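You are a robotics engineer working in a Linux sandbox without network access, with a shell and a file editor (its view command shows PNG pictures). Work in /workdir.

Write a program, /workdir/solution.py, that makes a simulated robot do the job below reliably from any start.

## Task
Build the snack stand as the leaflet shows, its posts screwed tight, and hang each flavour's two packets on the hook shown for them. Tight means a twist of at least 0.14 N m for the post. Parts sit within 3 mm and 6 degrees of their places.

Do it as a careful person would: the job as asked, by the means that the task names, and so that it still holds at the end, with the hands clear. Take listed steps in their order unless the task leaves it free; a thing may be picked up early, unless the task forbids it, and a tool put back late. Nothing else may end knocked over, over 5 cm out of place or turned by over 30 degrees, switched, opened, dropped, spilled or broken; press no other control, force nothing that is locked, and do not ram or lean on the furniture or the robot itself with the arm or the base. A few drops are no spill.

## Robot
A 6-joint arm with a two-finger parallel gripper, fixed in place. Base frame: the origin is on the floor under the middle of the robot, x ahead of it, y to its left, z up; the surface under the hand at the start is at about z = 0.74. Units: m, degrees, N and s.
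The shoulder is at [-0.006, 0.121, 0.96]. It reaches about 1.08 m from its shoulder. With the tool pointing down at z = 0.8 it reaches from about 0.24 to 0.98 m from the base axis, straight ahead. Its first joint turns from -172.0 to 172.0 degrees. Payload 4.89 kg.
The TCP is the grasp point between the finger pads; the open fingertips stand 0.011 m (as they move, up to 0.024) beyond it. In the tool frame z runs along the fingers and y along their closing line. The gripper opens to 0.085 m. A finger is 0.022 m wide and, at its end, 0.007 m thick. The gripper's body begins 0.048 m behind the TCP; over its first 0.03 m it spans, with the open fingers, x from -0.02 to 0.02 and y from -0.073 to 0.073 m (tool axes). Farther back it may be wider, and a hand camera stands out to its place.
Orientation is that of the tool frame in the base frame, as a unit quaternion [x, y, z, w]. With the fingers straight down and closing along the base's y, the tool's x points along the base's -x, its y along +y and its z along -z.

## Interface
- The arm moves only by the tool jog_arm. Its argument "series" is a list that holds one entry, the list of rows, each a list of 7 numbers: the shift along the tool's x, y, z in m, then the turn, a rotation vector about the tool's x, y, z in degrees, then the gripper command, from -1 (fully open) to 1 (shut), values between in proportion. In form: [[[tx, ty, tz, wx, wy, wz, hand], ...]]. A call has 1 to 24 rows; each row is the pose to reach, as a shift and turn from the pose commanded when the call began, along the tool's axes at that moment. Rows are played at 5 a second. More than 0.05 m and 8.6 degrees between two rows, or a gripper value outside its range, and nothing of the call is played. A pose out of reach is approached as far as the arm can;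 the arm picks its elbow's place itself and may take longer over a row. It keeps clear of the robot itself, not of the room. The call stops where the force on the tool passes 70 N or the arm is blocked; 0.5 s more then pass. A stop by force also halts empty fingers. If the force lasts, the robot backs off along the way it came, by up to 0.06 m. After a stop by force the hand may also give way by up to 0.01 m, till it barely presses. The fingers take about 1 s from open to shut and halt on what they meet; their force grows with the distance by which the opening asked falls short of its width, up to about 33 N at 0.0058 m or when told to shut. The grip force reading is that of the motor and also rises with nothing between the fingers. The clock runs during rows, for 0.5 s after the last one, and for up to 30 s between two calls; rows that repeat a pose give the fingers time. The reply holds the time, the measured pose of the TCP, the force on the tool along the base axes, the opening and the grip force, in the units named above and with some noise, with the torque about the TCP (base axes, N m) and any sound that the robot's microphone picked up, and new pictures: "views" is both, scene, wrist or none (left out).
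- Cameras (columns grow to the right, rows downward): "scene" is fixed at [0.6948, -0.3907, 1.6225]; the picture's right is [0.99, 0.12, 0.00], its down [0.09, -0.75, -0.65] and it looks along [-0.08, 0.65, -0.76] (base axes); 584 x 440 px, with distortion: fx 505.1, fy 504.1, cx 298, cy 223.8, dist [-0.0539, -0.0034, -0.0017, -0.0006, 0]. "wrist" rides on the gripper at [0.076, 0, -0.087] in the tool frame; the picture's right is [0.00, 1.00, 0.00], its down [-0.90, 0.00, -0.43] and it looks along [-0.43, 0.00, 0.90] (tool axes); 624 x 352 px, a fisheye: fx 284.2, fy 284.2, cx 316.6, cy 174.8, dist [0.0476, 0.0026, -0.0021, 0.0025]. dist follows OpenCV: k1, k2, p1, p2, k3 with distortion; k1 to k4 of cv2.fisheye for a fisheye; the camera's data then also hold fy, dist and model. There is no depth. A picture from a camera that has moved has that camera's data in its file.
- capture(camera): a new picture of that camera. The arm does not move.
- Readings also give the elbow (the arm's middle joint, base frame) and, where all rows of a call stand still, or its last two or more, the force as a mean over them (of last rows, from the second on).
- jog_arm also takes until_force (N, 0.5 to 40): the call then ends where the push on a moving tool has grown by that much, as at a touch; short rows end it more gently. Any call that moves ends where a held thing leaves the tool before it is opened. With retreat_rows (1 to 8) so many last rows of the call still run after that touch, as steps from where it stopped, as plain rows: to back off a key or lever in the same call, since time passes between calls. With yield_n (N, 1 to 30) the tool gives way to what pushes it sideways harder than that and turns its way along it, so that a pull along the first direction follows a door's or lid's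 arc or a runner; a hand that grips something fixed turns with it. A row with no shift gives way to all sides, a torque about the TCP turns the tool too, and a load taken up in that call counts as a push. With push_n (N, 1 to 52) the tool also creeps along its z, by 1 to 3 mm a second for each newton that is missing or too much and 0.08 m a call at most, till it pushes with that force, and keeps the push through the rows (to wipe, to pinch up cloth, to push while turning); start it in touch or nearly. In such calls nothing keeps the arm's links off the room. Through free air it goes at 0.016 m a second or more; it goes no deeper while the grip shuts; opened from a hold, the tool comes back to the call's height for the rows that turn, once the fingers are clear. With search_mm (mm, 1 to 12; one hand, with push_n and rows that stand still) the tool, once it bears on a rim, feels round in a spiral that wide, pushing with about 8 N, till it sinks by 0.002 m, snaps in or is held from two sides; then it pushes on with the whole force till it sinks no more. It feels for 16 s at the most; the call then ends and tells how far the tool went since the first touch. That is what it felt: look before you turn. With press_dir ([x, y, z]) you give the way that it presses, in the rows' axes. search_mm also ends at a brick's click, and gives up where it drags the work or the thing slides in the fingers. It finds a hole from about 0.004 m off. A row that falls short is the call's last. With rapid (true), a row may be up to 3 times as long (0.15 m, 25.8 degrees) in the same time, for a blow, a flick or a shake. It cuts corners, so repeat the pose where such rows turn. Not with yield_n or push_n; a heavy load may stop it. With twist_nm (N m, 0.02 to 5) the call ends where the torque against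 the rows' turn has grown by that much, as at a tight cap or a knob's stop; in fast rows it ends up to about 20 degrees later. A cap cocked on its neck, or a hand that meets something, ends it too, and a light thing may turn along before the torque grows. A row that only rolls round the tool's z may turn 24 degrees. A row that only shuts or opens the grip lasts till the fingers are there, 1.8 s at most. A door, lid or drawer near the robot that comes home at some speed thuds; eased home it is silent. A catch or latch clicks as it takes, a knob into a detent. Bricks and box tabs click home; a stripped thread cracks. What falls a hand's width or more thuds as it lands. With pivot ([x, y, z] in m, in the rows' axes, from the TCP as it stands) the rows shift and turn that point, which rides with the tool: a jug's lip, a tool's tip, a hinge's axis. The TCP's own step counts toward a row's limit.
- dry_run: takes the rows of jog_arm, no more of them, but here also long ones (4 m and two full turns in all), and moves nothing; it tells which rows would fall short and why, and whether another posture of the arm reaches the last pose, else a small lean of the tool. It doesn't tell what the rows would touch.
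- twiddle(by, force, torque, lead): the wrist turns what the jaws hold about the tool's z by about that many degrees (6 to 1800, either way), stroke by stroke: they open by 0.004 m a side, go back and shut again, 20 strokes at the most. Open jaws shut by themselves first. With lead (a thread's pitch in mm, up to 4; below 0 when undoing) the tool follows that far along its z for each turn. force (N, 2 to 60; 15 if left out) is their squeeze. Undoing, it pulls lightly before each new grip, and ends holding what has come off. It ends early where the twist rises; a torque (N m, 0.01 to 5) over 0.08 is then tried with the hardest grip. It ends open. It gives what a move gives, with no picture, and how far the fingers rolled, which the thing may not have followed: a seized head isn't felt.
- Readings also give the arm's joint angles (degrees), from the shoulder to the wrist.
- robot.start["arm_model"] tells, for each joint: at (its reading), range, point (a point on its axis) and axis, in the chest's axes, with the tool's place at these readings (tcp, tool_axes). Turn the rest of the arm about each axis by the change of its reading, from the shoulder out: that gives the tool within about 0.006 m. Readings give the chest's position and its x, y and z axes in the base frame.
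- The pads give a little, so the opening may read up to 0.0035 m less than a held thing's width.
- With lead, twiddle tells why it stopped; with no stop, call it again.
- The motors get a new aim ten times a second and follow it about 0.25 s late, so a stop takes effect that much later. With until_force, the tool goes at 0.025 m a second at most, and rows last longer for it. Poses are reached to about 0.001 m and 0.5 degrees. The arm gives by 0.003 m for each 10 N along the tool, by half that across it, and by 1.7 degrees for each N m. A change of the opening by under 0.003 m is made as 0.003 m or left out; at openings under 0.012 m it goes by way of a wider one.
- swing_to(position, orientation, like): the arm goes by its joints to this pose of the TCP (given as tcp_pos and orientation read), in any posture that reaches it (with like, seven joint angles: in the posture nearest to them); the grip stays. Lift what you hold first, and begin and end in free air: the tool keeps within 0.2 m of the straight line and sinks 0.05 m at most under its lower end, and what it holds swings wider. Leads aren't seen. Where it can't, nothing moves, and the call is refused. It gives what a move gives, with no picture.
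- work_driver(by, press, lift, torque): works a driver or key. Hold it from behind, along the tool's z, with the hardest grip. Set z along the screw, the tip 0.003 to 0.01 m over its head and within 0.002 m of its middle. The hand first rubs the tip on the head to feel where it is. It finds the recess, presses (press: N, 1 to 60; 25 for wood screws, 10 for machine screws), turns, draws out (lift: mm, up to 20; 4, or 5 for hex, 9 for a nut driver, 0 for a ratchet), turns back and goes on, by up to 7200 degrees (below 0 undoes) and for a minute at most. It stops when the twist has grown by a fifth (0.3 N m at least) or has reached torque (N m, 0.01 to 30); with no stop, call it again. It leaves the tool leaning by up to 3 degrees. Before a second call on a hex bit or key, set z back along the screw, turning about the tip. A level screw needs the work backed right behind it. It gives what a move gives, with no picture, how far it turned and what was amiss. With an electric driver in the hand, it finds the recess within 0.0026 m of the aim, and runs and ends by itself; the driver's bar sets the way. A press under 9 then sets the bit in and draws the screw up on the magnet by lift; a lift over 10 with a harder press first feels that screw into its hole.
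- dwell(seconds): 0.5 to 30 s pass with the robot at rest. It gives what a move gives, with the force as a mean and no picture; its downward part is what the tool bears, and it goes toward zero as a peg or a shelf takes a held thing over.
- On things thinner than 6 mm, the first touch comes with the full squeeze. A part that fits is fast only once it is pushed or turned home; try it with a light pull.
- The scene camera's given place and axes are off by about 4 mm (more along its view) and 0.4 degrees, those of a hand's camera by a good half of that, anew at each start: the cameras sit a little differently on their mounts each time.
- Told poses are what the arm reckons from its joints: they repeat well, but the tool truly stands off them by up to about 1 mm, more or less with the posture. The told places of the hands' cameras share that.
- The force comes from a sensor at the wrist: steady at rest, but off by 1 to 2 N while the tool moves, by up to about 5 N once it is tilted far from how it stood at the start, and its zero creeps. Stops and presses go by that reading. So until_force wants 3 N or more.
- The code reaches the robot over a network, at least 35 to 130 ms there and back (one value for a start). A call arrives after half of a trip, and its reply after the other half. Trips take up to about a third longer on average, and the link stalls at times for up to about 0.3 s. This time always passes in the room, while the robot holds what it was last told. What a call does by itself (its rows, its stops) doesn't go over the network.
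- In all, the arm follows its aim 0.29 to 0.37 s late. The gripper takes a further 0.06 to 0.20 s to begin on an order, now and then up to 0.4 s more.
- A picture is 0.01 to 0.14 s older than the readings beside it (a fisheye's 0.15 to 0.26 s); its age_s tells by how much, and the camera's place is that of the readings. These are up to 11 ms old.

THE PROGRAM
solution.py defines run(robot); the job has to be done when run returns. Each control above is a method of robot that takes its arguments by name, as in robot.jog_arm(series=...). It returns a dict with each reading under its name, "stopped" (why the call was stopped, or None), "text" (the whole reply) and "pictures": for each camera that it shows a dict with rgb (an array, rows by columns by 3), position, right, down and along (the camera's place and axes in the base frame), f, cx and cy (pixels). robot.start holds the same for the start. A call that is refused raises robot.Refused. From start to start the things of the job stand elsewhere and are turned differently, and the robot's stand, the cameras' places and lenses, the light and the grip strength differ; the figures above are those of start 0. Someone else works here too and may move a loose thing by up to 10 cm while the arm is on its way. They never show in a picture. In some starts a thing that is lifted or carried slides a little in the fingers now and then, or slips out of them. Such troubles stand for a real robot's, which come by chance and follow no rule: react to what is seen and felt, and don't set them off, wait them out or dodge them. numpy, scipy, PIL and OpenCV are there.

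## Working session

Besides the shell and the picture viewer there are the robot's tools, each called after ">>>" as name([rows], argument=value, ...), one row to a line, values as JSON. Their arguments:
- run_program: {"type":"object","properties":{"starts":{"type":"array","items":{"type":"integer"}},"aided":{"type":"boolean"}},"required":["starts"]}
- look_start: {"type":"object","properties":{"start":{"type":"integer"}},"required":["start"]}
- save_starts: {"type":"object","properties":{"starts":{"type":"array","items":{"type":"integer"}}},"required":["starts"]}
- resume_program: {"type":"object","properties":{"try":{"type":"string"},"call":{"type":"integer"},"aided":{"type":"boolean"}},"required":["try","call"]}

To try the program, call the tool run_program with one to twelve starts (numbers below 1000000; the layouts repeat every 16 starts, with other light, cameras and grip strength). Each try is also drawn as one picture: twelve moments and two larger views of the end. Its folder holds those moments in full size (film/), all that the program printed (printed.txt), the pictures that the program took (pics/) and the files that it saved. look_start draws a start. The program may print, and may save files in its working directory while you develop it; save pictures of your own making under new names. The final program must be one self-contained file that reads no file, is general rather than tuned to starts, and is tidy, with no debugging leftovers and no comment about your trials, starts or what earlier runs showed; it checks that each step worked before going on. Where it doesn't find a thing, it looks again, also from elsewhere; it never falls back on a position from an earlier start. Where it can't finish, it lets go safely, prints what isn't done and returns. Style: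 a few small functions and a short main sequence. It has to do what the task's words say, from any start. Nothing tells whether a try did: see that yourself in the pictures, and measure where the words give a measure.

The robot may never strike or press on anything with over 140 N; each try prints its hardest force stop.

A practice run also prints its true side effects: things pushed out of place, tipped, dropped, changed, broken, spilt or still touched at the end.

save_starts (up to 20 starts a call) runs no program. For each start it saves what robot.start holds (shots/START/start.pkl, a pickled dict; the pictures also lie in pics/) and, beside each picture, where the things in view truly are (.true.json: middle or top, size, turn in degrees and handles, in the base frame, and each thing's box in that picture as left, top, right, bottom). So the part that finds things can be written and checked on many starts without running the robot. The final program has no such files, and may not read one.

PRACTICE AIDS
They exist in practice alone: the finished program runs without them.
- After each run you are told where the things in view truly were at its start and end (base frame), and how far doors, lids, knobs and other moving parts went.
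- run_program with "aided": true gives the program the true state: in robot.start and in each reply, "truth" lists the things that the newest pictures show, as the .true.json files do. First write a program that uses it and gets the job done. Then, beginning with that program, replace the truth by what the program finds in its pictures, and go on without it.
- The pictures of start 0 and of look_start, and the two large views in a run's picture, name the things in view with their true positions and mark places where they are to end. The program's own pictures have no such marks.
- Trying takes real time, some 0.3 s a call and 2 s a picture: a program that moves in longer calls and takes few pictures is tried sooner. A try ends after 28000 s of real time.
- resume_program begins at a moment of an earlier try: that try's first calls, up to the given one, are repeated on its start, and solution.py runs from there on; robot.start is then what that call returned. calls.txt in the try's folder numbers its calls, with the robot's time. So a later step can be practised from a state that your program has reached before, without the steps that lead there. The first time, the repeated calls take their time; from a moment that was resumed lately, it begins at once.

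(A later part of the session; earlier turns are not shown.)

```bash
cd /workdir && cat src/h_hand.py src/i_job.py
```

```text
# ---------------------------------------------------------------- handling

# Offsets in millimetres to try in turn, when setting a thing on from above and when threading a packet.
NUDGES = [(0, 0), (0, 1), (0, -1), (1.5, 0), (-1.5, 0), (1.5, 2), (-1.5, -2), (-1.5, 2), (1.5, -2)]
THREADINGS = [(0, 0, 0), (0, 0, -2.5), (0, 0, 2.5), (2.5, 0, -1), (-2.5, 0, -1), (0, 0, -5)]
SWINGS = (0, -15, 15, -35, 35, -55, 55, -75, 75, -100, 100)  # degrees that a packet may have swung in the fingers
# How far from its place a thing may be, in millimetres, and yet be on its way in rather than caught.
SLACK = {"post": 5.5, "rail": 29, "sign": 10.5, "hook": 8.5, **dict.fromkeys(FLAVOURS, 10)}


def reach_for(bench, thing, grasp):
    """Brings the open fingers round a thing, after seeing that it is still there."""
    arm, twin = bench.arm, Thing(thing.kind, thing.pose)
    bench.target, bench.grasp = thing, grasp
    bench.travel(thing.pose @ grasp.tool @ grasp.back, grasp.opening)
    views, scene = [bench.look()], [other for other in bench.things[1:] if other is not thing]
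    if thing in bench.stand:
        if bench.align_stand(views, LEVEL) < GONE:
            raise Trouble("the stand is not where it was")
    elif measure([twin], views, scene, (8, 8, 0.3, 0.5, 0.5, 8)) > (GONE / 2 if thing.share > SURE else GONE):
        thing.pose = twin.pose
    else:
        bench.forget(thing)
        raise Trouble(f"the {thing.kind} is not where it was")
    thing.set_on_table()
    tool = thing.pose @ grasp.tool
    bench.tried.append(tool)
    arm.settle(tool @ grasp.back)
    if arm.follow([tool], stride=4, until_force=4):
        if gap(arm.tool, tool) > 2:
            let_go(bench, grasp.opening)
            raise Trouble(f"the fingers met something at the {thing.kind}")
        arm.follow([shift(z=1.5) @ arm.aim])


def let_go(bench, opening):
    """Opens the fingers and draws them back."""
    bench.hold = None
    bench.arm.grip(opening)
    bench.arm.follow([bench.arm.aim @ bench.grasp.back], stride=10)


def take(bench, thing, grasp):
    arm = bench.arm
    reach_for(bench, thing, grasp)
    x, _, z = carry(inverse(thing.pose @ grasp.tool), arm.tool[:3, 3]) / MM
    arm.grip(grasp.closing)
    if not arm.grips(grasp.width):
        let_go(bench, grasp.opening)
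        bench.forget(thing)
        raise Trouble(f"the fingers did not close on the {thing.kind}")
    bench.hold, thing.share = grasp.tool @ shift(x, 0, z), 0
    if arm.follow([shift(z=30) @ arm.aim], stride=4, until_force=15):
        raise Trouble(f"the {thing.kind} is caught")
    arm.carried = grasp.width
    bench.tried.pop()


def measure_held(bench, view):
    """Sees how far the thing has slid down between the pads and how far it has swung; tells whether it is seen."""
    thing, tool, soft = bench.target, view.hand.pose, bench.grasp.closing > 0
    frame = tool @ turn("y", np.degrees(np.arctan2(-tool[2, 0], -tool[2, 2]))) @ shift(z=15)
    spreads = (0.5, 0.3, 4, 0.5, 8, 2) if soft else (0.3, 0.3, 3, 0.3, 2 if bench.grasp.cost >= ROUGH else 0.2, 0.1)
    scene, trials = [other for other in bench.things if other is not thing], []
    held, parts = inverse(frame) @ tool @ inverse(bench.hold), soft and squeezed(thing.kind, round(bench.arm.width))
    for slide, swing in grid((0, 6), SWINGS) if soft else grid((0, 4), 0):
        twin = Thing(thing.kind, frame @ shift(z=slide) @ turn("y", swing) @ held, parts)
        share = np.nan_to_num(measure([twin], [view], scene, spreads, frame, (10, 6, 4, 3) if soft else (6, 4, 2, 2)))
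        trials.append((share - slide / 60 - min(abs(swing), 35) / 250, twin.pose))
    share, where = max(trials, key=lambda trial: trial[0])
    if share > GONE / 2:
        bench.hold = inverse(where) @ tool
    thing.pose = tool @ inverse(bench.hold)
    return share > GONE / 2 or not soft


def take_aim(bench, goal):
    """Measures the held thing and its goal in one picture."""
    view = bench.look()
    measure_held(bench, view)
    swung = angle(bench.hold[:3, 2], bench.grasp.tool[:3, 2]) > 5
    if swung and not bench.room().allows_putting(bench.target, bench.grasp, goal, bench.hold):
        raise Trouble(f"the {bench.target.kind} has swung in the fingers")
    if goal.base and bench.align_stand([view]) < GONE / 2:
        raise Trouble("the stand is not where it was")
    if goal.base and goal.base.kind == "hook":
        measure([goal.base], [view], bench.things, (0.5, 0.3, 0.3, 0.5, 0.3, 3), goal.base.pose)


def shortfall(bench, goal):
    """How far the held thing is from its rest, in millimetres along the goal's axes."""
    return carry(inverse(goal.poses()[-1]), (bench.arm.tool @ inverse(bench.hold))[:3, 3]) / MM


def touch_down(bench, goal):
    bench.arm.follow([shift(z=-4 - shortfall(bench, goal)[2]) @ bench.arm.aim], stride=2.5, until_force=4)


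def saddle(bench, goal):
    """Rubs a hook across the rail till its legs slip over, then along it till it drops between the pips."""
    along, across, _ = goal.poses()[-1][:3, :3].T * MM
    for sweep, height in [(2.5 * across, SLACK["hook"])] * 3 + [(4 * along, 2)]:
        if height < shortfall(bench, goal)[2] < (30 if height > 2 else SLACK["hook"]):
            bench.arm.rub(sweep)
            touch_down(bench, goal)


def has_gone_in(bench, goal):
    """Looks whether the held thing is as good as in its place."""
    thing, rest = bench.target, goal.poses()[-1]
    mark = shift(z=HOLE if thing.kind in FLAVOURS else 0)
    return (measure_held(bench, bench.look()) and gap(thing.pose @ mark, rest @ mark) < SLACK[thing.kind]
            and angle(thing.pose[:3, 2], rest[:3, 2]) < 20)


def put(bench, goal):
    """Feels the held thing into its place, trying again a little aside if it catches, and lets go."""
    arm, thing = bench.arm, bench.target
    hanging = goal.base and thing.kind in FLAVOURS
    force = 15 if goal.base and thing.kind in ("rail", "sign") else 4  # on two pins, pushing on sets a thing straight
    bench.travel(goal.poses()[0] @ bench.hold)
    for nudge in THREADINGS if hanging else NUDGES:
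        take_aim(bench, goal)
        way = [step @ shift(*nudge) @ bench.hold for step in goal.poses()]
        arm.settle(way[1])
        arm.follow(way[2:] if hanging else [shift(z=-4) @ way[-1]], stride=2.5, until_force=force)
        if goal.base and thing.kind == "hook":
            saddle(bench, goal)
        if not goal.base or has_gone_in(bench, goal):
            break
        arm.follow([step for step in way[::-1] if gap(step, way[-1]) > gap(arm.tool, way[-1])], stride=6)
    else:
        raise Trouble(f"the {thing.kind} does not go in")
    thing.pose = goal.poses()[-1]
    thing.set_on_table(within=8)
    let_go(bench, bench.grasp.release)


def drag(bench, thing, grasp, goal):
    """Slides a thing toward a goal, under the fingertips or between them, then looks where it got to."""
    arm, step = bench.arm, goal.way[-1][:3, 3] - thing.point()
    reach_for(bench, thing, grasp)
    if isinstance(grasp, Press):
        arm.wipe(step)
    else:
        arm.grip(grasp.closing)
        arm.follow([pose(share * step) @ shift(z=3) @ arm.aim for share in (0, 1)], stride=4, until_force=5)
        arm.grip(grasp.release)
    thing.pose = pose(step) @ thing.pose
    arm.follow([shift(z=5) @ arm.aim @ grasp.back], stride=10)
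    bench.forget(thing)
    bench.review(thing.centre())


def set_down(bench):
    """Lowers whatever is in the fingers till it bears, and lets go."""
    arm = bench.arm
    arm.grip(bench.grasp.closing)
    if arm.grips(max(arm.width, 2)):
        depth = carry(arm.aim, hand_corners(round(arm.width)))[:, 2].min() - TABLE
        with contextlib.suppress(Trouble):
            arm.follow([pose(-depth * UP) @ arm.aim], stride=4, until_force=3)
    bench.target.pose = arm.tool @ inverse(bench.hold)
    bench.forget(bench.target)
    let_go(bench, bench.grasp.opening)


def empty_hand(bench):
    """Parks what is still safely held, or else lets go where the hand is."""
    arm, thing = bench.arm, bench.target
    if arm.carried and arm.grips(arm.carried):
        room, goals = bench.room(), sorted(bench.parkings(thing), key=lambda goal: goal.cost)
        goal = next((goal for goal in goals if room.allows_putting(thing, bench.grasp, goal, bench.hold)), None)
        if goal:
            put(bench, goal)
    if bench.hold is not None:
        set_down(bench)


# ---------------------------------------------------------------- the stand

RAIL = shift(0, 37.5, 139)  # the rail's place on the foot
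STRADDLE = 26  # the opening for pushing a packet along a wire
HUNG = dict(blue=0.36, black=0.25, orange=0.36)  # the share of its outline that a packet on a wire has to show


class Seat:
    """A place for one thing, which comes down through the given heights and rests on the seats below."""

    def __init__(self, name, kind, place=None, heights=(), below=()):
        self.name, self.kind, self.place, self.heights, self.below = name, kind, place, heights, below
        self.thing, self.done = None, False

    def goals(self, bench):
        yaws = {"post": range(0, 360, 30), "hook": [0]}.get(self.kind, (0, 180))
        return [Goal([self.place @ shift(z=z) @ turn("z", yaw) for z in self.heights], bench.stand[0], self)
                for yaw in yaws]

    def sittings(self, bench):
        """The poses that a thing may have here: a load tips the rail forward on its pins."""
        return [bench.stand[0].pose @ RAIL @ turn("x", lean) @ inverse(RAIL) @ self.place for lean in (0, 3, 6)]

    def holds(self, bench, thing):
        offsets = [carry(inverse(sitting), thing.point()) / MM for sitting in self.sittings(bench)]
        return angle(thing.pose[:3, 2], UP) < 10 and any((abs(offset) < (3.5, 3, 2.7)).all() for offset in offsets)

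    def shows(self, bench, views):
        """Measures the seat's thing in these views and tells whether it sits well."""
        thing, sittings = self.thing, self.sittings(bench)
        scene, twins = [other for other in bench.things if other is not thing], [Thing(self.kind, s) for s in sittings]
        shares = [np.nan_to_num(measure([twin], views, scene, (4, 4, 4, 4, 4, 4))) for twin in twins]
        if max(shares) < GONE:
            return False
        thing.pose = twins[np.argmax(shares - 0.03 * np.arange(len(shares)))].pose
        seated = self.holds(bench, thing)
        if seated and self.kind != "hook":
            thing.pose = min(sittings, key=lambda sitting: gap(sitting, thing.pose))
        return seated

    def inspect(self, bench):
        """Sees from both sides, a hook also from above, and if need be from two more, whether the thing sits well."""
        bench.target, facing, views = self.thing, bearing(bench.stand[0].pose[:3, 1]), []
        for stations in ([(-45, 10), *[(0, -22)] * (self.kind == "hook"), (45, 10)], [(65, 22), (-65, 22)]):
            views += [bench.view(self.thing.centre(), facing + yaw, pitch, 0.25) for yaw, pitch in stations]
            share = bench.align_stand(views)
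            if self.shows(bench, views):
                return True
        if share < GONE / 2:
            raise Trouble("the stand is not where it was")
        return False

    def verify(self, bench):
        if not self.inspect(bench):
            self.vacate(bench)
            raise Trouble(f"the {self.name} is not in its place")

    def mount(self, bench, thing):
        bench.forget(thing)
        bench.stand.append(thing)
        self.thing, thing.share = thing, 0

    def vacate(self, bench):
        bench.stand.remove(self.thing)
        bench.others.append(self.thing)
        self.thing, self.done = None, False

    def prepare(self, bench):
        """What is to be done before a thing is brought."""

    def finish(self, bench):
        """What is left to do once the thing is in."""


class Stud(Seat):
    """A post's place; the post stands 5 mm higher till it is screwed down."""

    def sittings(self, bench):
        return [bench.stand[0].pose @ self.place @ shift(z=z) for z in (0, 5)]

    def finish(self, bench):
        post, room = self.thing, bench.room()
        upright = [grasp for grasp in grasps("post") if grasp.cost == 0 and room.allows_taking(post, grasp)]
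        if not upright:
            raise Trouble(f"the {self.name} is out of reach")
        reach_for(bench, post, min(upright, key=lambda grasp: abs(Posture(post.pose @ grasp.tool).roll + 40)))
        tight = any(bench.arm.tighten() for _ in range(5))
        let_go(bench, bench.grasp.opening)
        if not (tight and self.inspect(bench) and gap(post.pose, self.sittings(bench)[0]) < 1):
            raise Trouble(f"the {self.name} is not screwed down tight")


class Wire(Seat):
    """A packet's place on a hook, in front of an inner packet or else next to the rail."""

    def __init__(self, name, kind, hook, inner=None):
        super().__init__(name, kind, below=[inner or hook])
        self.hook, self.inner = hook, inner
        self.home = 28.5 if inner else 9.5  # the nearer to the rail it ends, the less its weight tips that

    def hole(self, packet):
        """Where a packet's hole is: aside of the wire, out along it, and above where it would hang."""
        return carry(inverse(self.hook.thing.pose), packet.point(z=HOLE)) / MM * (1, -1, 1) + (0, 0, 14.5)

    def goals(self, bench):
        goals, nearest = [], min(self.hole(self.inner.thing)[1] + 18.5, 54) if self.inner else 22
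        for spare, yaw in grid((0, 10), (0, 180)):
            out = nearest + spare
            way = [(110, 6.3), (92, 6.3), (80, 6.3), (68, 3.5), (out, 3.5), (out, 1)]
            goals.append(Goal([shift(0, -y, z - 14.5 - HOLE) @ turn("z", yaw) for y, z in way],
                              self.hook.thing, self, spare / 2))
        return goals

    def holds(self, bench, thing):
        return (abs(self.hole(thing) - (0, 45, 0)) < (8, 45, 8)).all() and angle(thing.pose[:3, 2], UP) < 25

    def shows(self, bench, views):
        """Counts the packets along the wire."""
        packets = [seat.thing for seat in (self.inner, self) if seat]
        scene, found = [thing for thing in bench.things if thing not in packets], []
        for _ in packets:
            trials = []
            for out in range(10, 81, 7):
                frame = pose(self.hook.thing.point(0, -out, -14.5), bench.stand[0].pose[:3, :3])
                twin = Thing(self.kind, frame @ shift(z=-HOLE))
                share = measure([twin], views, scene + found, (1.5, 5, 1.5, 5, 4, 8), frame)
                apart = all(gap(twin.pose, other.pose) > 11 for other in found)
                if share > HUNG[self.kind] and self.holds(bench, twin) and apart:
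                    trials.append((share, twin))
            if not trials:
                return False
            found.append(max(trials, key=lambda trial: trial[0])[1])
        for packet, twin in zip(packets, sorted(found, key=lambda twin: self.hole(twin)[1])):
            packet.pose = twin.pose
        return True

    def vacate(self, bench):
        bench.stand.remove(self.thing)
        self.thing, self.done = None, False

    def prepare(self, bench):
        """Measures the hook afresh, as each packet tips it a little."""
        if self.inner:
            self.hook.inspect(bench)
        else:
            self.hook.verify(bench)

    def finish(self, bench):
        """Slides the packet home with the sides of the fingers, which straddle the wire."""
        out, room = self.hole(self.thing)[1], bench.room()
        ways = [[self.hook.thing.pose @ shift(0, -12 - y, z + fingertip(STRADDLE)) @ turn("z", yaw) @ DOWN
                 for y, z in ((out + 8, 25), (out + 8, -20), (self.home, -20))] for yaw in (90, 270)]
        ways = [way for way in ways if all(room.allows(tool, STRADDLE, self.thing) for tool in way)]
        if ways and out > self.home + 4:
            way = min(ways, key=lambda way: Posture(way[0]).strain)
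            bench.travel(way[0], STRADDLE)
            bench.arm.follow(way[1:], stride=3, until_force=4)
            bench.arm.follow(way[1::-1], stride=6)
            self.verify(bench)


def leaflet_steps():
    """The seats, step by step as the leaflet shows them."""
    posts = [Stud(f"{side} post", "post", shift(x, 37.5, 9), (45, 17, 5)) for side, x in zip(("left", "right"), ENDS)]
    rail = Seat("rail", "rail", RAIL, (55, 41, 0), posts)
    hooks = [Seat(f"hook for the {colour} packets", "hook", RAIL @ shift(x, 0, 20), (40, 26, 0), [rail])
             for colour, x in zip(FLAVOURS, SEATS)]
    first = [Wire(f"first {colour} packet", colour, hook) for colour, hook in zip(FLAVOURS, hooks)]
    second = [Wire(f"second {inner.kind} packet", inner.kind, inner.hook, inner) for inner in first]
    sign = Seat("sign", "sign", RAIL @ shift(z=20), (35, 21, 0), [rail])
    return [posts[:1], posts[1:], [rail], hooks, first, second, [sign]]


# ---------------------------------------------------------------- the job

PATIENCE = 24  # rounds without gain before giving up


def neighbours(bench, things, reach):
    """The loose things that lie within so many millimetres of these, the nearest first."""
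    gaps = {other: min(thing.distances(other.skin()).min() for thing in things)
            for other in bench.others if other.kind in PARKED and other not in things}
    return sorted((other for other in gaps if gaps[other] < reach), key=gaps.get)


def clear_away(bench, things, shunned=()):
    return bench.room().plan([(thing, bench.parkings(thing, shunned)) for thing in things])


def drag_out(bench, things):
    return next(filter(None, (bench.room().plan_drag(thing, bench.slides(thing)) for thing in things)), None)


def detours(bench, room, thing):
    """The parkings that would leave a thing handier than it is."""
    if not room.is_handy(thing, Goal([thing.pose])):
        return bench.parkings(thing)
    return [] if is_upright(thing.pose) else [goal for goal in bench.parkings(thing) if is_upright(goal.way[-1])]


def choose(bench, seats):
    """The next move toward filling the seats: straight there or by way of the table, clearing the way if need be."""
    direct = [(thing, seat.goals(bench)) for seat in seats for thing in bench.others if thing.kind == seat.kind]
    wanted = list(dict.fromkeys(thing for thing, _ in direct))
    near = neighbours(bench, wanted + bench.stand[:1], 45)
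    for group in [[]] + [[other] for other in near] + [near] * (len(near) > 1):
        room = bench.room(without=group)
        plan = room.plan(direct, DETOUR) or room.plan(direct + [(one, detours(bench, room, one)) for one in wanted])
        if plan := clear_away(bench, group, wanted) if plan and group else plan:
            return plan
    return drag_out(bench, wanted)


def next_move(bench, seats):
    """Packets and fallen things come off the foot first: they only get harder to reach."""
    litter = [thing for thing in neighbours(bench, bench.stand[:1], 20)
              if thing.kind in FLAVOURS or bench.stand[0].distances(thing.skin()).min() < 3]
    return clear_away(bench, litter) or drag_out(bench, litter) or choose(bench, seats)


def move(bench, thing, grasp, goal):
    if isinstance(goal, Slide):
        return drag(bench, thing, grasp, goal)
    if goal.seat:
        goal.seat.prepare(bench)
    take(bench, thing, grasp)
    put(bench, goal)
    if goal.seat:
        goal.seat.mount(bench, thing)
        goal.seat.verify(bench)


def advance(bench, seats):
    """Does the next thing for the open seats of a step; tells whether there was anything that could be done."""
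    for seat in seats:
        for thing in bench.others:
            if not seat.thing and thing.kind == seat.kind and thing.share and seat.holds(bench, thing):
                seat.mount(bench, thing)
                seat.verify(bench)
        if seat.thing:
            seat.finish(bench)
            seat.done = True
            return True
    plan = next_move(bench, seats)
    if plan:
        move(bench, *plan)
    return bool(plan)


def try_seats(bench, seats):
    """Looks whether a thing that is seen nowhere else has dropped right into its place."""
    for seat in seats:
        if not seat.thing and seat.kind in bench.missing():
            thing = Thing(seat.kind, seat.goals(bench)[0].poses()[-1])
            seat.mount(bench, thing)
            if not seat.inspect(bench):
                seat.vacate(bench)
                bench.forget(thing)


def recheck(bench, seats):
    """Makes sure of the things that could have come off: those with nothing on them that are not screwed on."""
    for seat in seats[::-1]:
        carries = any(other.thing and seat in other.below for other in seats)
        if seat.thing and not carries and not (seat.kind == "post" and seat.done):
            seat.verify(bench)
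            if seat.kind in FLAVOURS:
                seat.finish(bench)


def recover(bench, seats):
    """Empties the hand, looks round where the trouble was, and checks the stand."""
    place = bench.target.centre() if bench.hold is None else bench.arm.tool[:3, 3]
    empty_hand(bench)
    bench.review(place)
    recheck(bench, seats)


def build(bench, steps):
    """Works through the steps till all is seen to be in place, or nothing has been gained for long."""
    seats, turns = sum(steps, []), itertools.cycle((35, 75, -30))
    most, patience, troubled = 0, PATIENCE, False
    while patience > 0:
        try:
            if troubled:
                recover(bench, seats)
            troubled = False
            step = next(filter(None, ([seat for seat in step if not seat.done] for step in steps)), None)
            if not step:
                return recheck(bench, seats)
            if not advance(bench, step):
                patience -= 5
                bench.tried.clear()
                bench.review(turned=next(turns))
                try_seats(bench, step)
        except (Trouble, ValueError) as trouble:
            print("Looking again:", trouble)
            troubled = True
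        done = sum(seat.done for seat in seats)
        most, patience = max(most, done), PATIENCE if done > most else patience - 1
    raise Trouble("no more headway")


def withdraw(bench):
    """Lets go of whatever is held and lifts the hand clear."""
    for action in (empty_hand, empty_hand, Bench.rise):
        with contextlib.suppress(Trouble, ValueError):
            action(bench)


def run(robot):
    bench, steps = Bench(robot), leaflet_steps()
    try:
        bench.survey()
        build(bench, steps)
        print("The stand is built and filled.")
    except (Trouble, ValueError, robot.Refused) as trouble:
        left = [seat.name for seats in steps for seat in seats if not seat.done]
        print(f"Stopped: {trouble}. Not done: {', '.join(left) or 'the last check'}.")
    withdraw(bench)
```

```bash
cd /workdir && cat src/b_shapes.py src/d_search.py
```

```text
# ---------------------------------------------------------------- shapes

class Part:
    """A convex piece of one colour. Pieces without a colour only hide and block."""

    def __init__(self, colour, corners):
        self.colour = colour
        self.hull = ConvexHull(np.array(corners, float) * MM)
        self.corners = self.hull.points[self.hull.vertices]
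        self.planes = np.unique(self.hull.equations.round(6), axis=0)
        self.centre = self.corners.mean(0)
        self.radius = np.linalg.norm(self.corners - self.centre, axis=1).max()

    @cached_property
    def skin(self):
        """Points spread over the surface, the closer the smaller the piece is."""
        spacing, triangles = max(4 * MM, self.radius / 16), self.hull.points[self.hull.simplices]
        points = []
        for triangle in triangles:
            n = int(np.linalg.norm(triangle - np.roll(triangle, 1, 0), axis=1).max() / spacing) + 1
            points.append(np.array([(i, j, n - i - j) for i in range(n + 1) for j in range(n + 1 - i)]) @ triangle / n)
        points = np.concatenate([self.corners, *points])
        return points[np.unique((points / spacing).round(), axis=0, return_index=True)[1]]

    def outline(self, eye):
        """Both ends of the edges that bound the piece as seen from eye."""
        hull = self.hull
        facing = hull.equations[:, :3] @ eye + hull.equations[:, 3] > 0
        face, corner = np.nonzero(facing[:, None] & ~facing[hull.neighbors])
        return [hull.points[hull.simplices[face, (corner + k) % 3]] for k in (1, 2)]


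def grid(*values):
    return list(itertools.product(*map(np.atleast_1d, values)))


def box(colour, xs, ys, zs):
    return Part(colour, grid(xs, ys, zs))


def rod(colour, start, end, diameter, end_diameter=None):
    axis = unit(np.subtract(end, start))
    a = unit(np.cross(axis, np.eye(3)[np.argmin(abs(axis))]))
    phases = np.arange(16)[:, None] * np.pi / 8
    ring = 0.506 * (np.cos(phases) * a + np.sin(phases) * np.cross(axis, a))
    return Part(colour, np.r_[start + ring * diameter, end + ring * (end_diameter or diameter)])


def pouch(colour, *sections):
    """A stretch of a packet's body from (height, thickness) sections shaped like a lens."""
    return Part(colour, [(x, side * (1 + (thickness / 2 - 1) * (1 - (x / 29) ** 2)), z)
                         for z, thickness in sections for x in np.linspace(-29, 29, 7) for side in (-1, 1)])


def sheet(xs, heights):
    """Points on the leaflet, which leans back."""
    return [(x, height / 2 - 96, height * 0.866) for x in xs for height in heights]


def packet_parts(colour):
    return [box(colour, (-29, 29), (-1, 1), (78, 108)), pouch(colour, (78, 2), (66, 11), (54, 15)),
            pouch("white", (54, 15), (43, 17)), pouch(colour, (43, 17), (0, 17)),
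            rod("not " + colour, (0, -0.1, HOLE), (0, 0.1, HOLE), 11.2)]


ENDS, HOLE = (-118, 118), 93  # where the posts stand, and how high a packet's hole is
BOARDS = ("hook board", "packet board")
FIXTURES, FLAT = (*BOARDS, "leaflet"), (*BOARDS, "foot")
SHAPES = {
    "foot": [box("red", (-135, 135), (-62.5, 62.5), (4, 8))]
    + [rod("not red", (x, 37.5, 8), (x, 37.5, 23), 8) for x in ENDS],
    "post": [rod("pale", (0, 0, 0), (0, 0, 114), 16), rod("black", (0, 0, 114), (0, 0, 130), 25),
             rod("metal", (0, 0, 130), (0, 0, 159), 9), rod("metal", (0, 0, 159), (0, 0, 167), 9, 4)],
    "rail": [box("red", (-110, 110), (-3, 3), (0, 20))] + [rod("red", (x, 0, 0), (x, 0, 20), 19) for x in ENDS]
    + [box("red", (x + d - 2, x + d + 2), (-3, 3), (20, 24)) for x in SEATS for d in (-12.3, 12.3)],
    "hook": [box("metal", (-9, 9), (-2.5, 2.5), (2, 17)), box("metal", (-9, 9), (-6.5, 6.5), (-19, 2)),
             rod("wire", (0, -6, -11), (0, -70, -11), 4), rod("wire", (0, -70, -11), (0, -82, -7.5), 4)],
    "sign": [box("yellow", (-128, 128), (-2, 2), (20, 73))]
    + [rod("yellow", (x, 0, 0), (x, 0, 20), 17) for x in ENDS],
    "hook board": [box("wood", (-135, 135), (-125, 125), (0, 10)), box(None, (-105, 105), (-34, -28), (10, 40))]
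    + [rod(None, (x, y, 10), (x, y, 24), 8) for x, y in grid(ENDS, (35, 100))],
    "packet board": [box("wood", (-125, 125), (-110, 110), (0, 10))]
    + [box(None, (-120, 120), (y - 18, y + 18), (10, 28)) for y in (-80, -5)]
    + [rod(None, (x, 80, 10), (x, 80, 24), 8) for x in (-60, 60)],
    "leaflet": [Part(None, [*sheet((-210, 210), (0, 306)), (-210, 97, 0), (210, 97, 0)]),
                Part("red", [*sheet((73, 196), (20, 76)), (135, -73, 42.5)])],
    **{colour: packet_parts(colour) for colour in FLAVOURS},
}


@lru_cache(None)
def squeezed(kind, width):
    """The parts of a packet that is pressed to this width."""
    return [Part(part.colour, part.corners / MM * (width / 58, 58 / width, 1)) for part in SHAPES[kind]]


def fingertip(width):
    """How far the fingertips stand beyond the TCP at this opening."""
    return 24.5 - 57.15 + np.sqrt(57.15 ** 2 - (width / 2 - 5.3) ** 2)


@lru_cache(None)
def hand_parts(width):
    """Pads, fingers, links and palm in the tool's frame at an opening in whole millimetres."""
    half, tip = width / 2 + 0.15, fingertip(width)
    pad = [(-11, tip), (7, tip), (11, tip - 3.7), (11, tip - 37.5), (-11, tip - 37.5)]
    links = [(8, [(half + 7, tip - 6), (half + 13, tip - 8), (half + 14, tip - 40), (half + 7, tip - 40)]),
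             (14, [(half + 2, tip - 39), (half + 31, tip - 41), (half + 31, tip - 54), (half + 2, tip - 54)]),
             (20, [(half + 1, tip - 44), (half + 13, tip - 40), (20, -95), (6, -95)]),
             (14, [(half + 20, tip - 48), (half + 31, tip - 48), (68, -95), (50, -100)])]
    return ([Part("black", [(x, side * y, z) for x, z in pad for y in (half, half + 6.5)]) for side in (-1, 1)]
            + [Part(None, [(x, side * y, z) for x in (-depth, depth) for y, z in outline])
               for side in (-1, 1) for depth, outline in links]
            + [box(None, (-21, 21), (-40, 40), (-100, -57))])


class Thing:
    def __init__(self, kind, where, parts=None):
        self.kind, self.pose, self.parts = kind, where, parts or SHAPES[kind]
        self.share = 0  # of its outline, when it was found

    def point(self, x=0, y=0, z=0):
        return carry(self.pose, np.array([x, y, z]) * MM)

    def centre(self):
        corners = np.concatenate([part.corners for part in self.parts])
        return carry(self.pose, (corners.min(0) + corners.max(0)) / 2)

    def skin(self):
        return carry(self.pose, np.concatenate([part.skin for part in self.parts]))

    def set_on_table(self, within=3):
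        """Lets a thing that is at about the table's height rest just on it."""
        height = self.skin()[:, 2].min() - TABLE
        if height < within * MM:
            self.pose = pose(-height * UP) @ self.pose

    def distances(self, points):
        """How far each point is outside the thing, in millimetres; a little less near corners."""
        local, least = carry(inverse(self.pose), points), np.full(len(points), 50 * MM)
        for part in self.parts:
            near = np.nonzero(((local - part.centre) ** 2).sum(1) < (part.radius + 30 * MM) ** 2)[0]
            least[near] = np.minimum(least[near], (part.planes[:, :3] @ local[near].T + part.planes[:, 3:]).max(0))
        return least / MM



# ---------------------------------------------------------------- searching

def around(half_x, half_y, z, count=4):
    xs, ys = np.linspace(-half_x, half_x, count + 2)[1:-1], np.linspace(-half_y, half_y, count + 2)[1:-1]
    return grid((-half_x, half_x), ys, z) + grid(xs, (-half_y, half_y), z)


def packet_probes(colour):
    return [(colour, 3, grid((-24, -12, 12, 24), 0, (84, 102))), (colour, 2, grid((-23, 23), 0, (33, 66))),
            ("white", 1, grid((-20, -10, 0, 10, 20), 0, 48)),
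            ("not " + colour, 3, grid((-37, 37), 0, (66, 102)) + grid((-20, 0, 20), 0, 118))]


# Spots on and beside each thing, as (colour, weight, points), that tell it from others.
PROBES = {
    "foot": [("red", 1, around(129, 57, 8)), ("not red", 1, around(142, 69, 8))],
    "post": [("black", 3, around(7, 7, 122, 2)), ("not black", 2, around(22, 22, 122, 2)),
             ("wire", 2, grid(0, 0, (50, 75, 100, 140, 150, 160)))],
    "rail": [("ridge", 1, grid(np.linspace(-123, 123, 12), 0, 12)),
             ("not ridge", 1, grid((-90, -30, 30, 90), (-16, 16), 12) + grid((-135, 135), 0, 12))],
    "hook": [("wire", 2, grid((-5, 5), 0, (0, -12, 12))), ("wire", 3, grid(0, range(-75, -10, 10), -11)),
             ("not wire", 3, grid((-18, 18), 0, (-8, 12)) + grid((-10, 10), (-70, -50, -30), -11)
              + grid(0, (-70, -50, -30), (-21, -1)) + [(0, 16, 0), (0, -94, -5)])],
    "sign": [("yellow", 1, grid(np.linspace(-123, 123, 8), 0, (26, 68)) + grid(ENDS, 0, 10)),
             ("not yellow", 1, grid((-136, 136), 0, 68) + grid((-90, -30, 30, 90), 0, 86))],
    "hook board": [("wood", 1, around(129, 119, 10)), ("not wood", 1, around(142, 132, 10))],
    "packet board": [("wood", 1, around(119, 104, 10)), ("not wood", 1, around(132, 117, 10))],
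    "leaflet": [("red", 2, sheet((-135, 0, 85, 135, 185), [25])), ("red", 1, sheet((-135, 0, 135), [112])),
                ("white", 2, sheet((-190, -80, -55, 55), (25, 112)))],
    **{colour: packet_probes(colour) for colour in FLAVOURS},
}

# How each thing usually stands or lies, above a point of the table.
RESTS = {
    **dict.fromkeys(FIXTURES + ("foot",), [shift()]),
    **dict.fromkeys(("post", "rail", "sign"), [shift(z=10)]),
    **dict.fromkeys(FLAVOURS, [shift(z=5), shift(0, -54, 12) @ turn("x", -90)]),
    "hook": [shift(z=40) @ turn("x", 2)],
}
# How a thing that was dropped over the stand may have come to sit on it.
PERCHES = {"post": shift(z=14), "rail": shift(z=139), **dict.fromkeys(("hook", "sign"), shift(z=159)),
           **dict.fromkeys(FLAVOURS, shift(z=51))}
# How things may be set down on the table, as (cost, turn): upright, or lying on the way there.
# The raised sign leaves space for the fingers that hold it by a socket.
PARKED = {
    "post": [(0, shift()), (10, turn("y", -87.7))],
    "rail": [(0, shift()), (10, turn("x", 90)), (10, turn("x", -90))],
    "sign": [(0, shift()), (5, shift(z=5.5)), (10, turn("x", 97)), (10, turn("x", -97))],
    "hook": [(0, turn("x", 7)), (10, turn("x", -90))] + [(10, turn("x", 5) @ turn("y", side)) for side in (-90, 90)],
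    **dict.fromkeys(FLAVOURS, [(0, shift())] + [(10, turn("x", side) @ shift(z=-54)) for side in (-90, 90)]),
}


class Chart:
    """Colours over a square of the table, level by level, as the views agree on them past the screens."""

    CELL = 3 * MM

    def __init__(self, views, centre, half, screens=()):
        self.views, self.levels, self.size = views, {}, int(2 * half / self.CELL)
        self.origin = np.array([centre[0] - half, centre[1] - half, TABLE])
        self.areas = [view.area_past(screens) for view in views]

    def cells(self, points):
        return np.clip(((points - self.origin)[..., :2] / self.CELL).astype(np.int32), 0, self.size - 1)

    def level(self, colour, height):
        if (colour, height) not in self.levels:
            steps = np.arange(0, self.size + 2, 3) * self.CELL
            points = self.origin + np.stack(np.broadcast_arrays(steps[:, None], steps, height * MM), -1)
            fine = np.stack(np.meshgrid(*[np.arange(self.size) / 3] * 2), -1)
            total, seen = 0.0, 0.3
            for view, area in zip(self.views, self.areas):
                pixels = sample(view.project(points).astype(np.float32), fine)
                clear = sample(area, pixels) / 255
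                total, seen = total + clear * sample(view.map(colour), pixels), seen + clear
            self.levels[colour, height] = (total / seen).astype(np.uint8)
        return self.levels[colour, height]


def agreement(kind, means):
    """The score for the mean fit, 0 to 255, of each group of a thing's probes."""
    weights = [weight for _, weight, _ in PROBES[kind]]
    return np.prod([(0.05 + mean / 268) ** (weight / sum(weights)) for mean, weight in zip(means, weights)], axis=0)


def rested(chart, kind, rest):
    """Sets a resting thing on each cell of its colour, turned every way; gives the best scores and poses."""
    groups = [(colour, carry(rest, np.array(points) * MM)) for colour, _, points in PROBES[kind]]
    anchor = groups[0][1][0] * (1, 1, 0)
    extent = max(np.linalg.norm((points - anchor)[:, :2], axis=1).max() for _, points in groups)
    border = int(extent / chart.CELL) + 2
    levels = [[np.pad(chart.level(colour, 2 * round(z / MM / 2)), border) for z in points[:, 2]]
              for colour, points in groups]
    spread = np.ones((25, 25) if kind == "foot" else (3, 3))  # something may lie on the foot
    coloured = cv2.dilate(levels[0][0], spread)[border:-border, border:-border] > 70
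    cells, width = np.flatnonzero(np.pad(coloured, border)), chart.size + 2 * border
    best, yaws = np.zeros((2, len(cells)))
    for yaw in np.linspace(0, 360, int(extent * 900), endpoint=False):
        means, spin = [], turn("z", yaw)[:2, :3].T / chart.CELL
        for maps, (_, points) in zip(levels, groups):
            offsets = ((points - anchor) @ spin).round().astype(int) @ (width, 1)
            hits = sum(level.take(cells + offset).astype(np.uint16) for level, offset in zip(maps, offsets))
            means.append(hits / np.float32(len(maps)))
        score = agreement(kind, means)
        yaws[score > best] = yaw
        best = np.maximum(best, score)
    places = chart.origin + np.c_[cells // width - border, cells % width - border, 0 * cells] * chart.CELL
    return [(best[i], pose(places[i]) @ turn("z", yaws[i]) @ pose(-anchor) @ rest)
            for i in np.argsort(-best)[:1500] if best[i] > 0.35]


def tumbled(chart, kind, throws=100000, kept=400, steps=24):
    """Throws a thing at random on the cells of its colour and betters the best throws; gives scores and poses."""
    random, heights = np.random.default_rng(0), range(0, 210, round(chart.CELL / MM))
    solids = [np.stack([chart.level(colour, z) for z in heights], -1) for colour, _, _ in PROBES[kind]]
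    probes = [np.array(points) * MM / chart.CELL for _, _, points in PROBES[kind]]
    middle, cells = probes[0].mean(0), np.argwhere(solids[0] > 90)
    corners = ConvexHull(Thing(kind, pose()).skin() / chart.CELL - middle)
    corners = corners.points[np.unique((corners.points @ random.normal(size=(3, 40))).argmax(0))]
    if not len(cells):
        return []

    def scores(places, turns):
        turns = turns.as_matrix()
        spots = (np.moveaxis(places[:, :, None] + turns @ (points - middle).T, 1, 0) for points in probes)
        means = [map_coordinates(*pair, order=1, mode="nearest").mean(1) for pair in zip(solids, spots)]
        lowest = (places[:, 2:] + turns[:, 2] @ corners.T).min(1) * chart.CELL / MM
        return agreement(kind, means) * np.interp(lowest, (-9, -2, 12, 36, 180), (0.3, 1, 1, 0.9, 0.7))

    odds = (solids[0][tuple(cells.T)] / 255) ** 4 / (1 + (cells[:, 2] / 15) ** 2)
    turns = Rotation.from_quat(random.normal(size=(throws, 4)))
    places = random.choice(cells, throws, p=odds / odds.sum()) - turns.apply(random.choice(probes[0] - middle, throws))
    best = np.argsort(-scores(places, turns))[:kept]
    for size in np.geomspace(2, 0.4, 12):
        jolts = random.normal(size=(kept * steps, 6)) * np.tile(np.linspace(0, size, steps), kept)[:, None]
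        places = places[best.repeat(steps)] + jolts[:, :3]
        turns = Rotation.from_rotvec(jolts[:, 3:] / 8) * turns[best.repeat(steps)]
        score = scores(places, turns)
        best = score.reshape(kept, steps).argmax(1) + steps * np.arange(kept)
    return [(score[i], pose(chart.origin + (places[i] - turns[i].apply(middle)) * chart.CELL, turns[i].as_matrix()))
            for i in best]


def guesses(chart, kind, rests):
    """The likeliest distinct poses of such a thing, at these rests or, with none, lying anyhow; best first."""
    found = [match for rest in rests for match in rested(chart, kind, rest)] if rests else tumbled(chart, kind)
    marks = np.concatenate([part.corners[:1] for part in SHAPES[kind]])
    taken = np.zeros((0, *marks.shape))
    for score, where in sorted(found, key=lambda match: -match[0]):
        spots = carry(where, marks)
        if len(taken) < 100 and (np.linalg.norm(taken - spots, axis=2).max(1) > 20 * MM).all():
            taken = np.r_[taken, [spots]]
            yield score, Thing(kind, where)


LEVEL, LOOSE = (10, 10, 0, 0, 0, 10), (6, 6, 6, 12, 12, 12)
SURE, LIKELY, GONE = 0.7, 0.45, 0.35  # shares of an outline


def overlaps(thing, others):
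    skin, below = thing.skin(), () if thing.kind in FIXTURES else FLAT
    return any((other.distances(skin) < 2).mean() > 0.2 for other in others if other.kind not in below)


def lay_down(thing):
    """Turns a thing that all but rests on the table into that rest; tells whether there was one."""
    pivot = pose(thing.centre())
    for up in (thing.pose[:3, :3] @ rest[2, :3] for _, rest in PARKED[thing.kind]):
        twin = Thing(thing.kind, pivot @ twist([0, 0, 0, *np.degrees(cross(up, UP))]) @ inverse(pivot) @ thing.pose)
        twin.set_on_table(within=np.inf)
        if up[2] > 0.9 and abs(twin.skin() - thing.skin()).max() < 6 * MM:
            thing.pose = twin.pose
            return True
    return False


def fit(thing, views, scene, spreads):
    """Settles a guess on its outline and tells the share found."""
    measure([thing], views, scene, spreads)
    if thing.kind == "hook" and lay_down(thing):  # bright metal on the pale table shows its height poorly
        spreads = LEVEL
    share = measure([thing], views, scene, spreads, reaches=(3, 2))
    if thing.kind not in FIXTURES + FLAT:
        thing.set_on_table()
    return np.nan_to_num(share)


def best_of(trials, count, known):
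    """Up to count things that are apart from the known ones and each other, out of (merit, thing) pairs."""
    found = []
    for _, thing in sorted(trials, key=lambda trial: -trial[0]):
        if len(found) < count and not overlaps(thing, known + found):
            found.append(thing)
    return found


def find(kind, count, chart, known):
    """Up to count things of a kind, at their usual rest, that are none of the known ones."""
    spreads = (10, 10, 5, 5, 5, 10) if kind in FLAVOURS else LEVEL if kind in FIXTURES + FLAT else (10, 10, 3, 1, 1, 10)
    found, fair = [], []
    fresh = ((score, thing) for score, thing in guesses(chart, kind, RESTS[kind]) if not overlaps(thing, known + found)
             and (kind not in FIXTURES or angle(thing.pose[:3, 1], thing.point() * (1, 1, 0)) < 90))
    for score, thing in itertools.islice(fresh, 6 + 2 * count):
        share = thing.share = fit(thing, chart.views, known + found, spreads)
        if share > SURE and kind not in BOARDS and not overlaps(thing, known + found):
            found.append(thing)
        elif share > LIKELY:
            fair.append((share + score, thing))
        if len(found) == count:
            break
    return found + best_of(fair, count - len(found), known + found)


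# Slim things, whose roll about their length a chart hardly tells: that axis, a point on it, and their sides.
SLIM = {"hook": ("y", (0, -40, -11), 4), "rail": ("x", (0, 0, 10), 4), "post": ("z", (0, 0, 0), 1)}


def rolls(thing):
    """A packet both ways round, or a slim thing with each of its sides turned up."""
    if thing.kind in FLAVOURS:
        return [thing, Thing(thing.kind, thing.pose @ shift(z=100) @ turn("y", 180))]
    if thing.kind not in SLIM:
        return [thing]
    axis, point, sides = SLIM[thing.kind]
    poses = [thing.pose @ shift(*point) @ turn(axis, degrees) @ inverse(shift(*point)) for degrees in range(360)]
    first = np.argmax([where[2, 0 if axis == "z" else 2] for where in poses])
    return [Thing(thing.kind, poses[(first + 90 * side) % 360]) for side in range(sides)]


def find_anyhow(kind, count, chart, known):
    """Up to count things of a kind that may have fallen and are none of the known ones."""
    trials, scene = [], [thing for thing in known if thing.kind != "foot"]
    for rests, tries in ((RESTS[kind], 2 + 2 * count), ([PERCHES[kind]], 2), ([], 6 + 2 * count)):
        fresh = (guess for guess in guesses(chart, kind, rests) if not overlaps(guess[1], known))
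        for score, guess in itertools.islice(fresh, tries):
            for thing in rolls(guess):
                thing.share = fit(thing, chart.views, scene, LOOSE)
                if thing.share > LIKELY:
                    trials.append((thing.share + score / 2, thing))
    return best_of(trials, count, known)
```

```bash
cd /workdir && cat tmp/ev.sh; cat tmp/sh.sh; cat tmp/pv.py | head -30; tmp/ev.sh 024_start142 | tail -40 | cut -c1-200
```

```text
#!/bin/bash
# ev.sh run [from]: events only
grep -a "FORCED\|PRINT\| take \| put \|drag \|dragged\|still missing {'" runs/$1/log.txt | sed -E 's/^\[ *([0-9]+) [^]]*\] */\1 /; s/PRINT Looking again/!!/' | awk -v a=${2:-0} '$1>=a' | cut -c1-130
#!/bin/bash
# sh.sh run from to [width] [extra filter]: compact log between two call numbers
awk -v a=$2 -v b=$3 '{split(substr($0,2),x," "); n=x[1]+0; if(n>=a&&n<=b) print}' runs/$1/log.txt | grep -av " fit \|is_gone\|locate_stand\|lifted w\|settle left\|shows [a-z]*x1\|inspect footx${5:+\\|$5}" | sed -E 's/^\[ *([0-9]+) [^]]*\] */\1 /; s/; the commanded pose.*//; s/\| ft_torque: [^|]*//; s/gripper_//g; s/contact_force/F/; s/ +/ /g' | cut -c1-${4:-220}
"""pv.py run kind x y z scale cols n1 n2 ... : crops with the believed things nearest in time"""
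import sys; sys.path.insert(0,'/workdir/dev'); from data import *
g=loadsrc(); r=Run(g,sys.argv[1]); kind=sys.argv[2]; p=np.array(sys.argv[3:6],float); sc=int(sys.argv[6]); cols=int(sys.argv[7]); ims=[]
for a in sys.argv[8:]:
    n=int(a.rstrip('o')); v=r.view(n); things=[]
    if a.endswith('o'):
        rec=min(r.records,key=lambda x:abs(x['views'][-1]-n)); things=[t for t in r.things(rec['group']+rec['scene']) if t.kind in kind.split(',')]
    ims.append(crop(g,v,overlay(g,v,things,sc),p,sc,1440//cols,min(1440//cols,440)))
mosaic(ims,cols,'tmp/a.png',sys.argv[8:])
723 take black@[0.185, 0.713, 0.748] up91 cost 5.0 w58 lean 41 roll 8
727 !!: the black is not where it was
771 take black@[0.185, 0.713, 0.748] up91 cost 5.0 w58 lean 41 roll 9
775 !!: the black is not where it was
819 take black@[0.185, 0.713, 0.748] up91 cost 5.0 w58 lean 41 roll 8
823 !!: the black is not where it was
867 take black@[0.185, 0.713, 0.748] up91 cost 5.0 w58 lean 41 roll 9
871 !!: the black is not where it was
915 take black@[0.185, 0.713, 0.748] up91 cost 5.0 w58 lean 41 roll 9
919 !!: the black is not where it was
963 take black@[0.185, 0.713, 0.748] up91 cost 5.0 w58 lean 41 roll 8
967 !!: the black is not where it was
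1011 take black@[0.185, 0.713, 0.748] up91 cost 5.0 w58 lean 41 roll 9
1015 !!: the black is not where it was
1059 take black@[0.185, 0.713, 0.748] up91 cost 5.0 w58 lean 41 roll 9
1063 !!: the black is not where it was
1107 take black@[0.185, 0.713, 0.748] up91 cost 5.0 w58 lean 41 roll 9
1111 !!: the black is not where it was
1155 take black@[0.185, 0.713, 0.748] up91 cost 5.0 w58 lean 41 roll 9
1159 !!: the black is not where it was
1203 take black@[0.185, 0.713, 0.748] up91 cost 5.0 w58 lean 41 roll 9
1207 !!: the black is not where it was
1251 take black@[0.185, 0.713, 0.748] up91 cost 5.0 w58 lean 41 roll 9
1255 !!: the black is not where it was
1299 take black@[0.185, 0.713, 0.748] up91 cost 5.0 w58 lean 41 roll 8
1303 !!: the black is not where it was
1347 take black@[0.185, 0.713, 0.748] up91 cost 5.0 w58 lean 41 roll 9
1351 !!: the black is not where it was
1395 take black@[0.185, 0.713, 0.748] up91 cost 5.0 w58 lean 41 roll 9
1399 !!: the black is not where it was
1443 take black@[0.185, 0.713, 0.748] up91 cost 5.0 w58 lean 41 roll 9
1447 !!: the black is not where it was
1491 take black@[0.185, 0.713, 0.748] up91 cost 5.0 w58 lean 41 roll 9
1495 !!: the black is not where it was
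1539 take black@[0.185, 0.713, 0.748] up91 cost 5.0 w58 lean 41 roll 9
1543 !!: the black is not where it was
1587 take black@[0.185, 0.713, 0.748] up91 cost 5.0 w58 lean 41 roll 9
1591 !!: the black is not where it was
1591 PRINT Stopped: no more headway. Not done: second black packet, second orange packet, sign.
1592 PRINT calls 1592 cpu 417
```

```bash
cd /workdir && tmp/ev.sh 024_start142 | head -42 | cut -c1-200; tmp/sh.sh 024_start142 720 730 260; grep -a "^\[ *72[0-9]" runs/024_start142/log.txt | grep -a "fit\|measure" | cut -c1-250 | head
```

```text
27 take post@[0.845, 0.281, 0.834] up0 cost 0.0 w25 lean 0 roll 10
36 put left post [0.538, 0.436, 0.754] up0 lean 0
66 take post@[0.933, 0.195, 0.832] up0 cost 1.0 w25 lean 10 roll 12
75 put right post [0.771, 0.48, 0.754] up0 lean 10
105 take rail@[0.427, 0.622, 0.762] up2 cost 0.0 w6 lean 2 roll 99
114 put rail [0.654, 0.458, 0.879] up0 lean 0
129 take hook@[0.403, 0.498, 0.78] up2 cost 0.0 w5 lean 2 roll 88
138 put hook for the blue packets [0.577, 0.443, 0.899] up0 lean 0
157 take hook@[0.353, 0.549, 0.78] up1 cost 0.0 w5 lean 1 roll 95
166 put hook for the black packets [0.654, 0.458, 0.899] up0 lean 0
183 take hook@[0.303, 0.601, 0.78] up1 cost 0.0 w5 lean 1 roll 101
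192 put hook for the orange packets [0.732, 0.473, 0.899] up0 lean 0
215 take blue@[0.828, 0.178, 0.803] up1 cost 0.0 w58 lean 1 roll -44
223 put first blue packet [0.58, 0.424, 0.793] up1 lean 1
255 take black@[0.773, 0.287, 0.803] up1 cost 0.0 w58 lean 1 roll -23
263 put first black packet [0.658, 0.437, 0.792] up0 lean 0
265 FORCED DROP at [0.748, 0.304, 1.054]
268 !!: the thing has slipped out of the fingers
311 drag black@[0.661, 0.412, 0.757] up91 w0 step [ -47. -174.    0.] lean 45 pull 0.9 cost 3.1
352 dragged black lean 45 pull 0.9 wanted 180 got 111 true step [ -24. -109.   -8.]
352 take black@[0.636, 0.304, 0.749] up89 cost 5.0 w58 lean 26 roll 50
361 put park [0.212, 0.76, 0.748] up90 lean 25
378 take black@[0.771, 0.234, 0.802] up1 cost 0.0 w58 lean 1 roll -39
386 put first black packet [0.657, 0.437, 0.793] up0 lean 0
418 take orange@[0.717, 0.181, 0.804] up2 cost 0.0 w58 lean 2 roll -40
426 put first orange packet [0.736, 0.452, 0.793] up0 lean 0
458 take blue@[0.864, 0.09, 0.802] up1 cost 0.0 w58 lean 1 roll -10
467 put second blue packet [0.581, 0.418, 0.793] up1 lean 1
483 take black@[0.185, 0.713, 0.748] up90 cost 5.0 w58 lean 40 roll 9
487 !!: the black is not where it was
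531 take black@[0.185, 0.713, 0.748] up91 cost 5.0 w58 lean 41 roll 9
535 !!: the black is not where it was
579 take black@[0.185, 0.713, 0.748] up91 cost 5.0 w58 lean 41 roll 8
583 !!: the black is not where it was
627 take black@[0.185, 0.713, 0.748] up91 cost 5.0 w58 lean 41 roll 9
631 !!: the black is not where it was
675 take black@[0.185, 0.713, 0.748] up91 cost 5.0 w58 lean 41 roll 9
679 !!: the black is not where it was
723 take black@[0.185, 0.713, 0.748] up91 cost 5.0 w58 lean 41 roll 8
727 !!: the black is not where it was
771 take black@[0.185, 0.713, 0.748] up91 cost 5.0 w58 lean 41 roll 9
775 !!: the black is not where it was
723 shows first black packet True [721, 723] [array([ 0.01, 10.03, 0.08])] d[-0. -1. 2.] t0
723 finish first black packet out [ 0.01 10.03 0.08] home 9.5
723 take black@[0.185, 0.713, 0.748] up91 cost 5.0 w58 lean 41 roll 8
727 reach_for blackx1 v[727] share 0.23 step [ 0.09 -0.79 -0.09 0.2 -0.04 -0.63] err [-0.2 -0.09 0.25] 1.0deg 
727 PRINT Looking again: the black is not where it was
727 empty_hand carried None hold False
727 review ((array([0.18, 0.71, 0.75]),), {})
```

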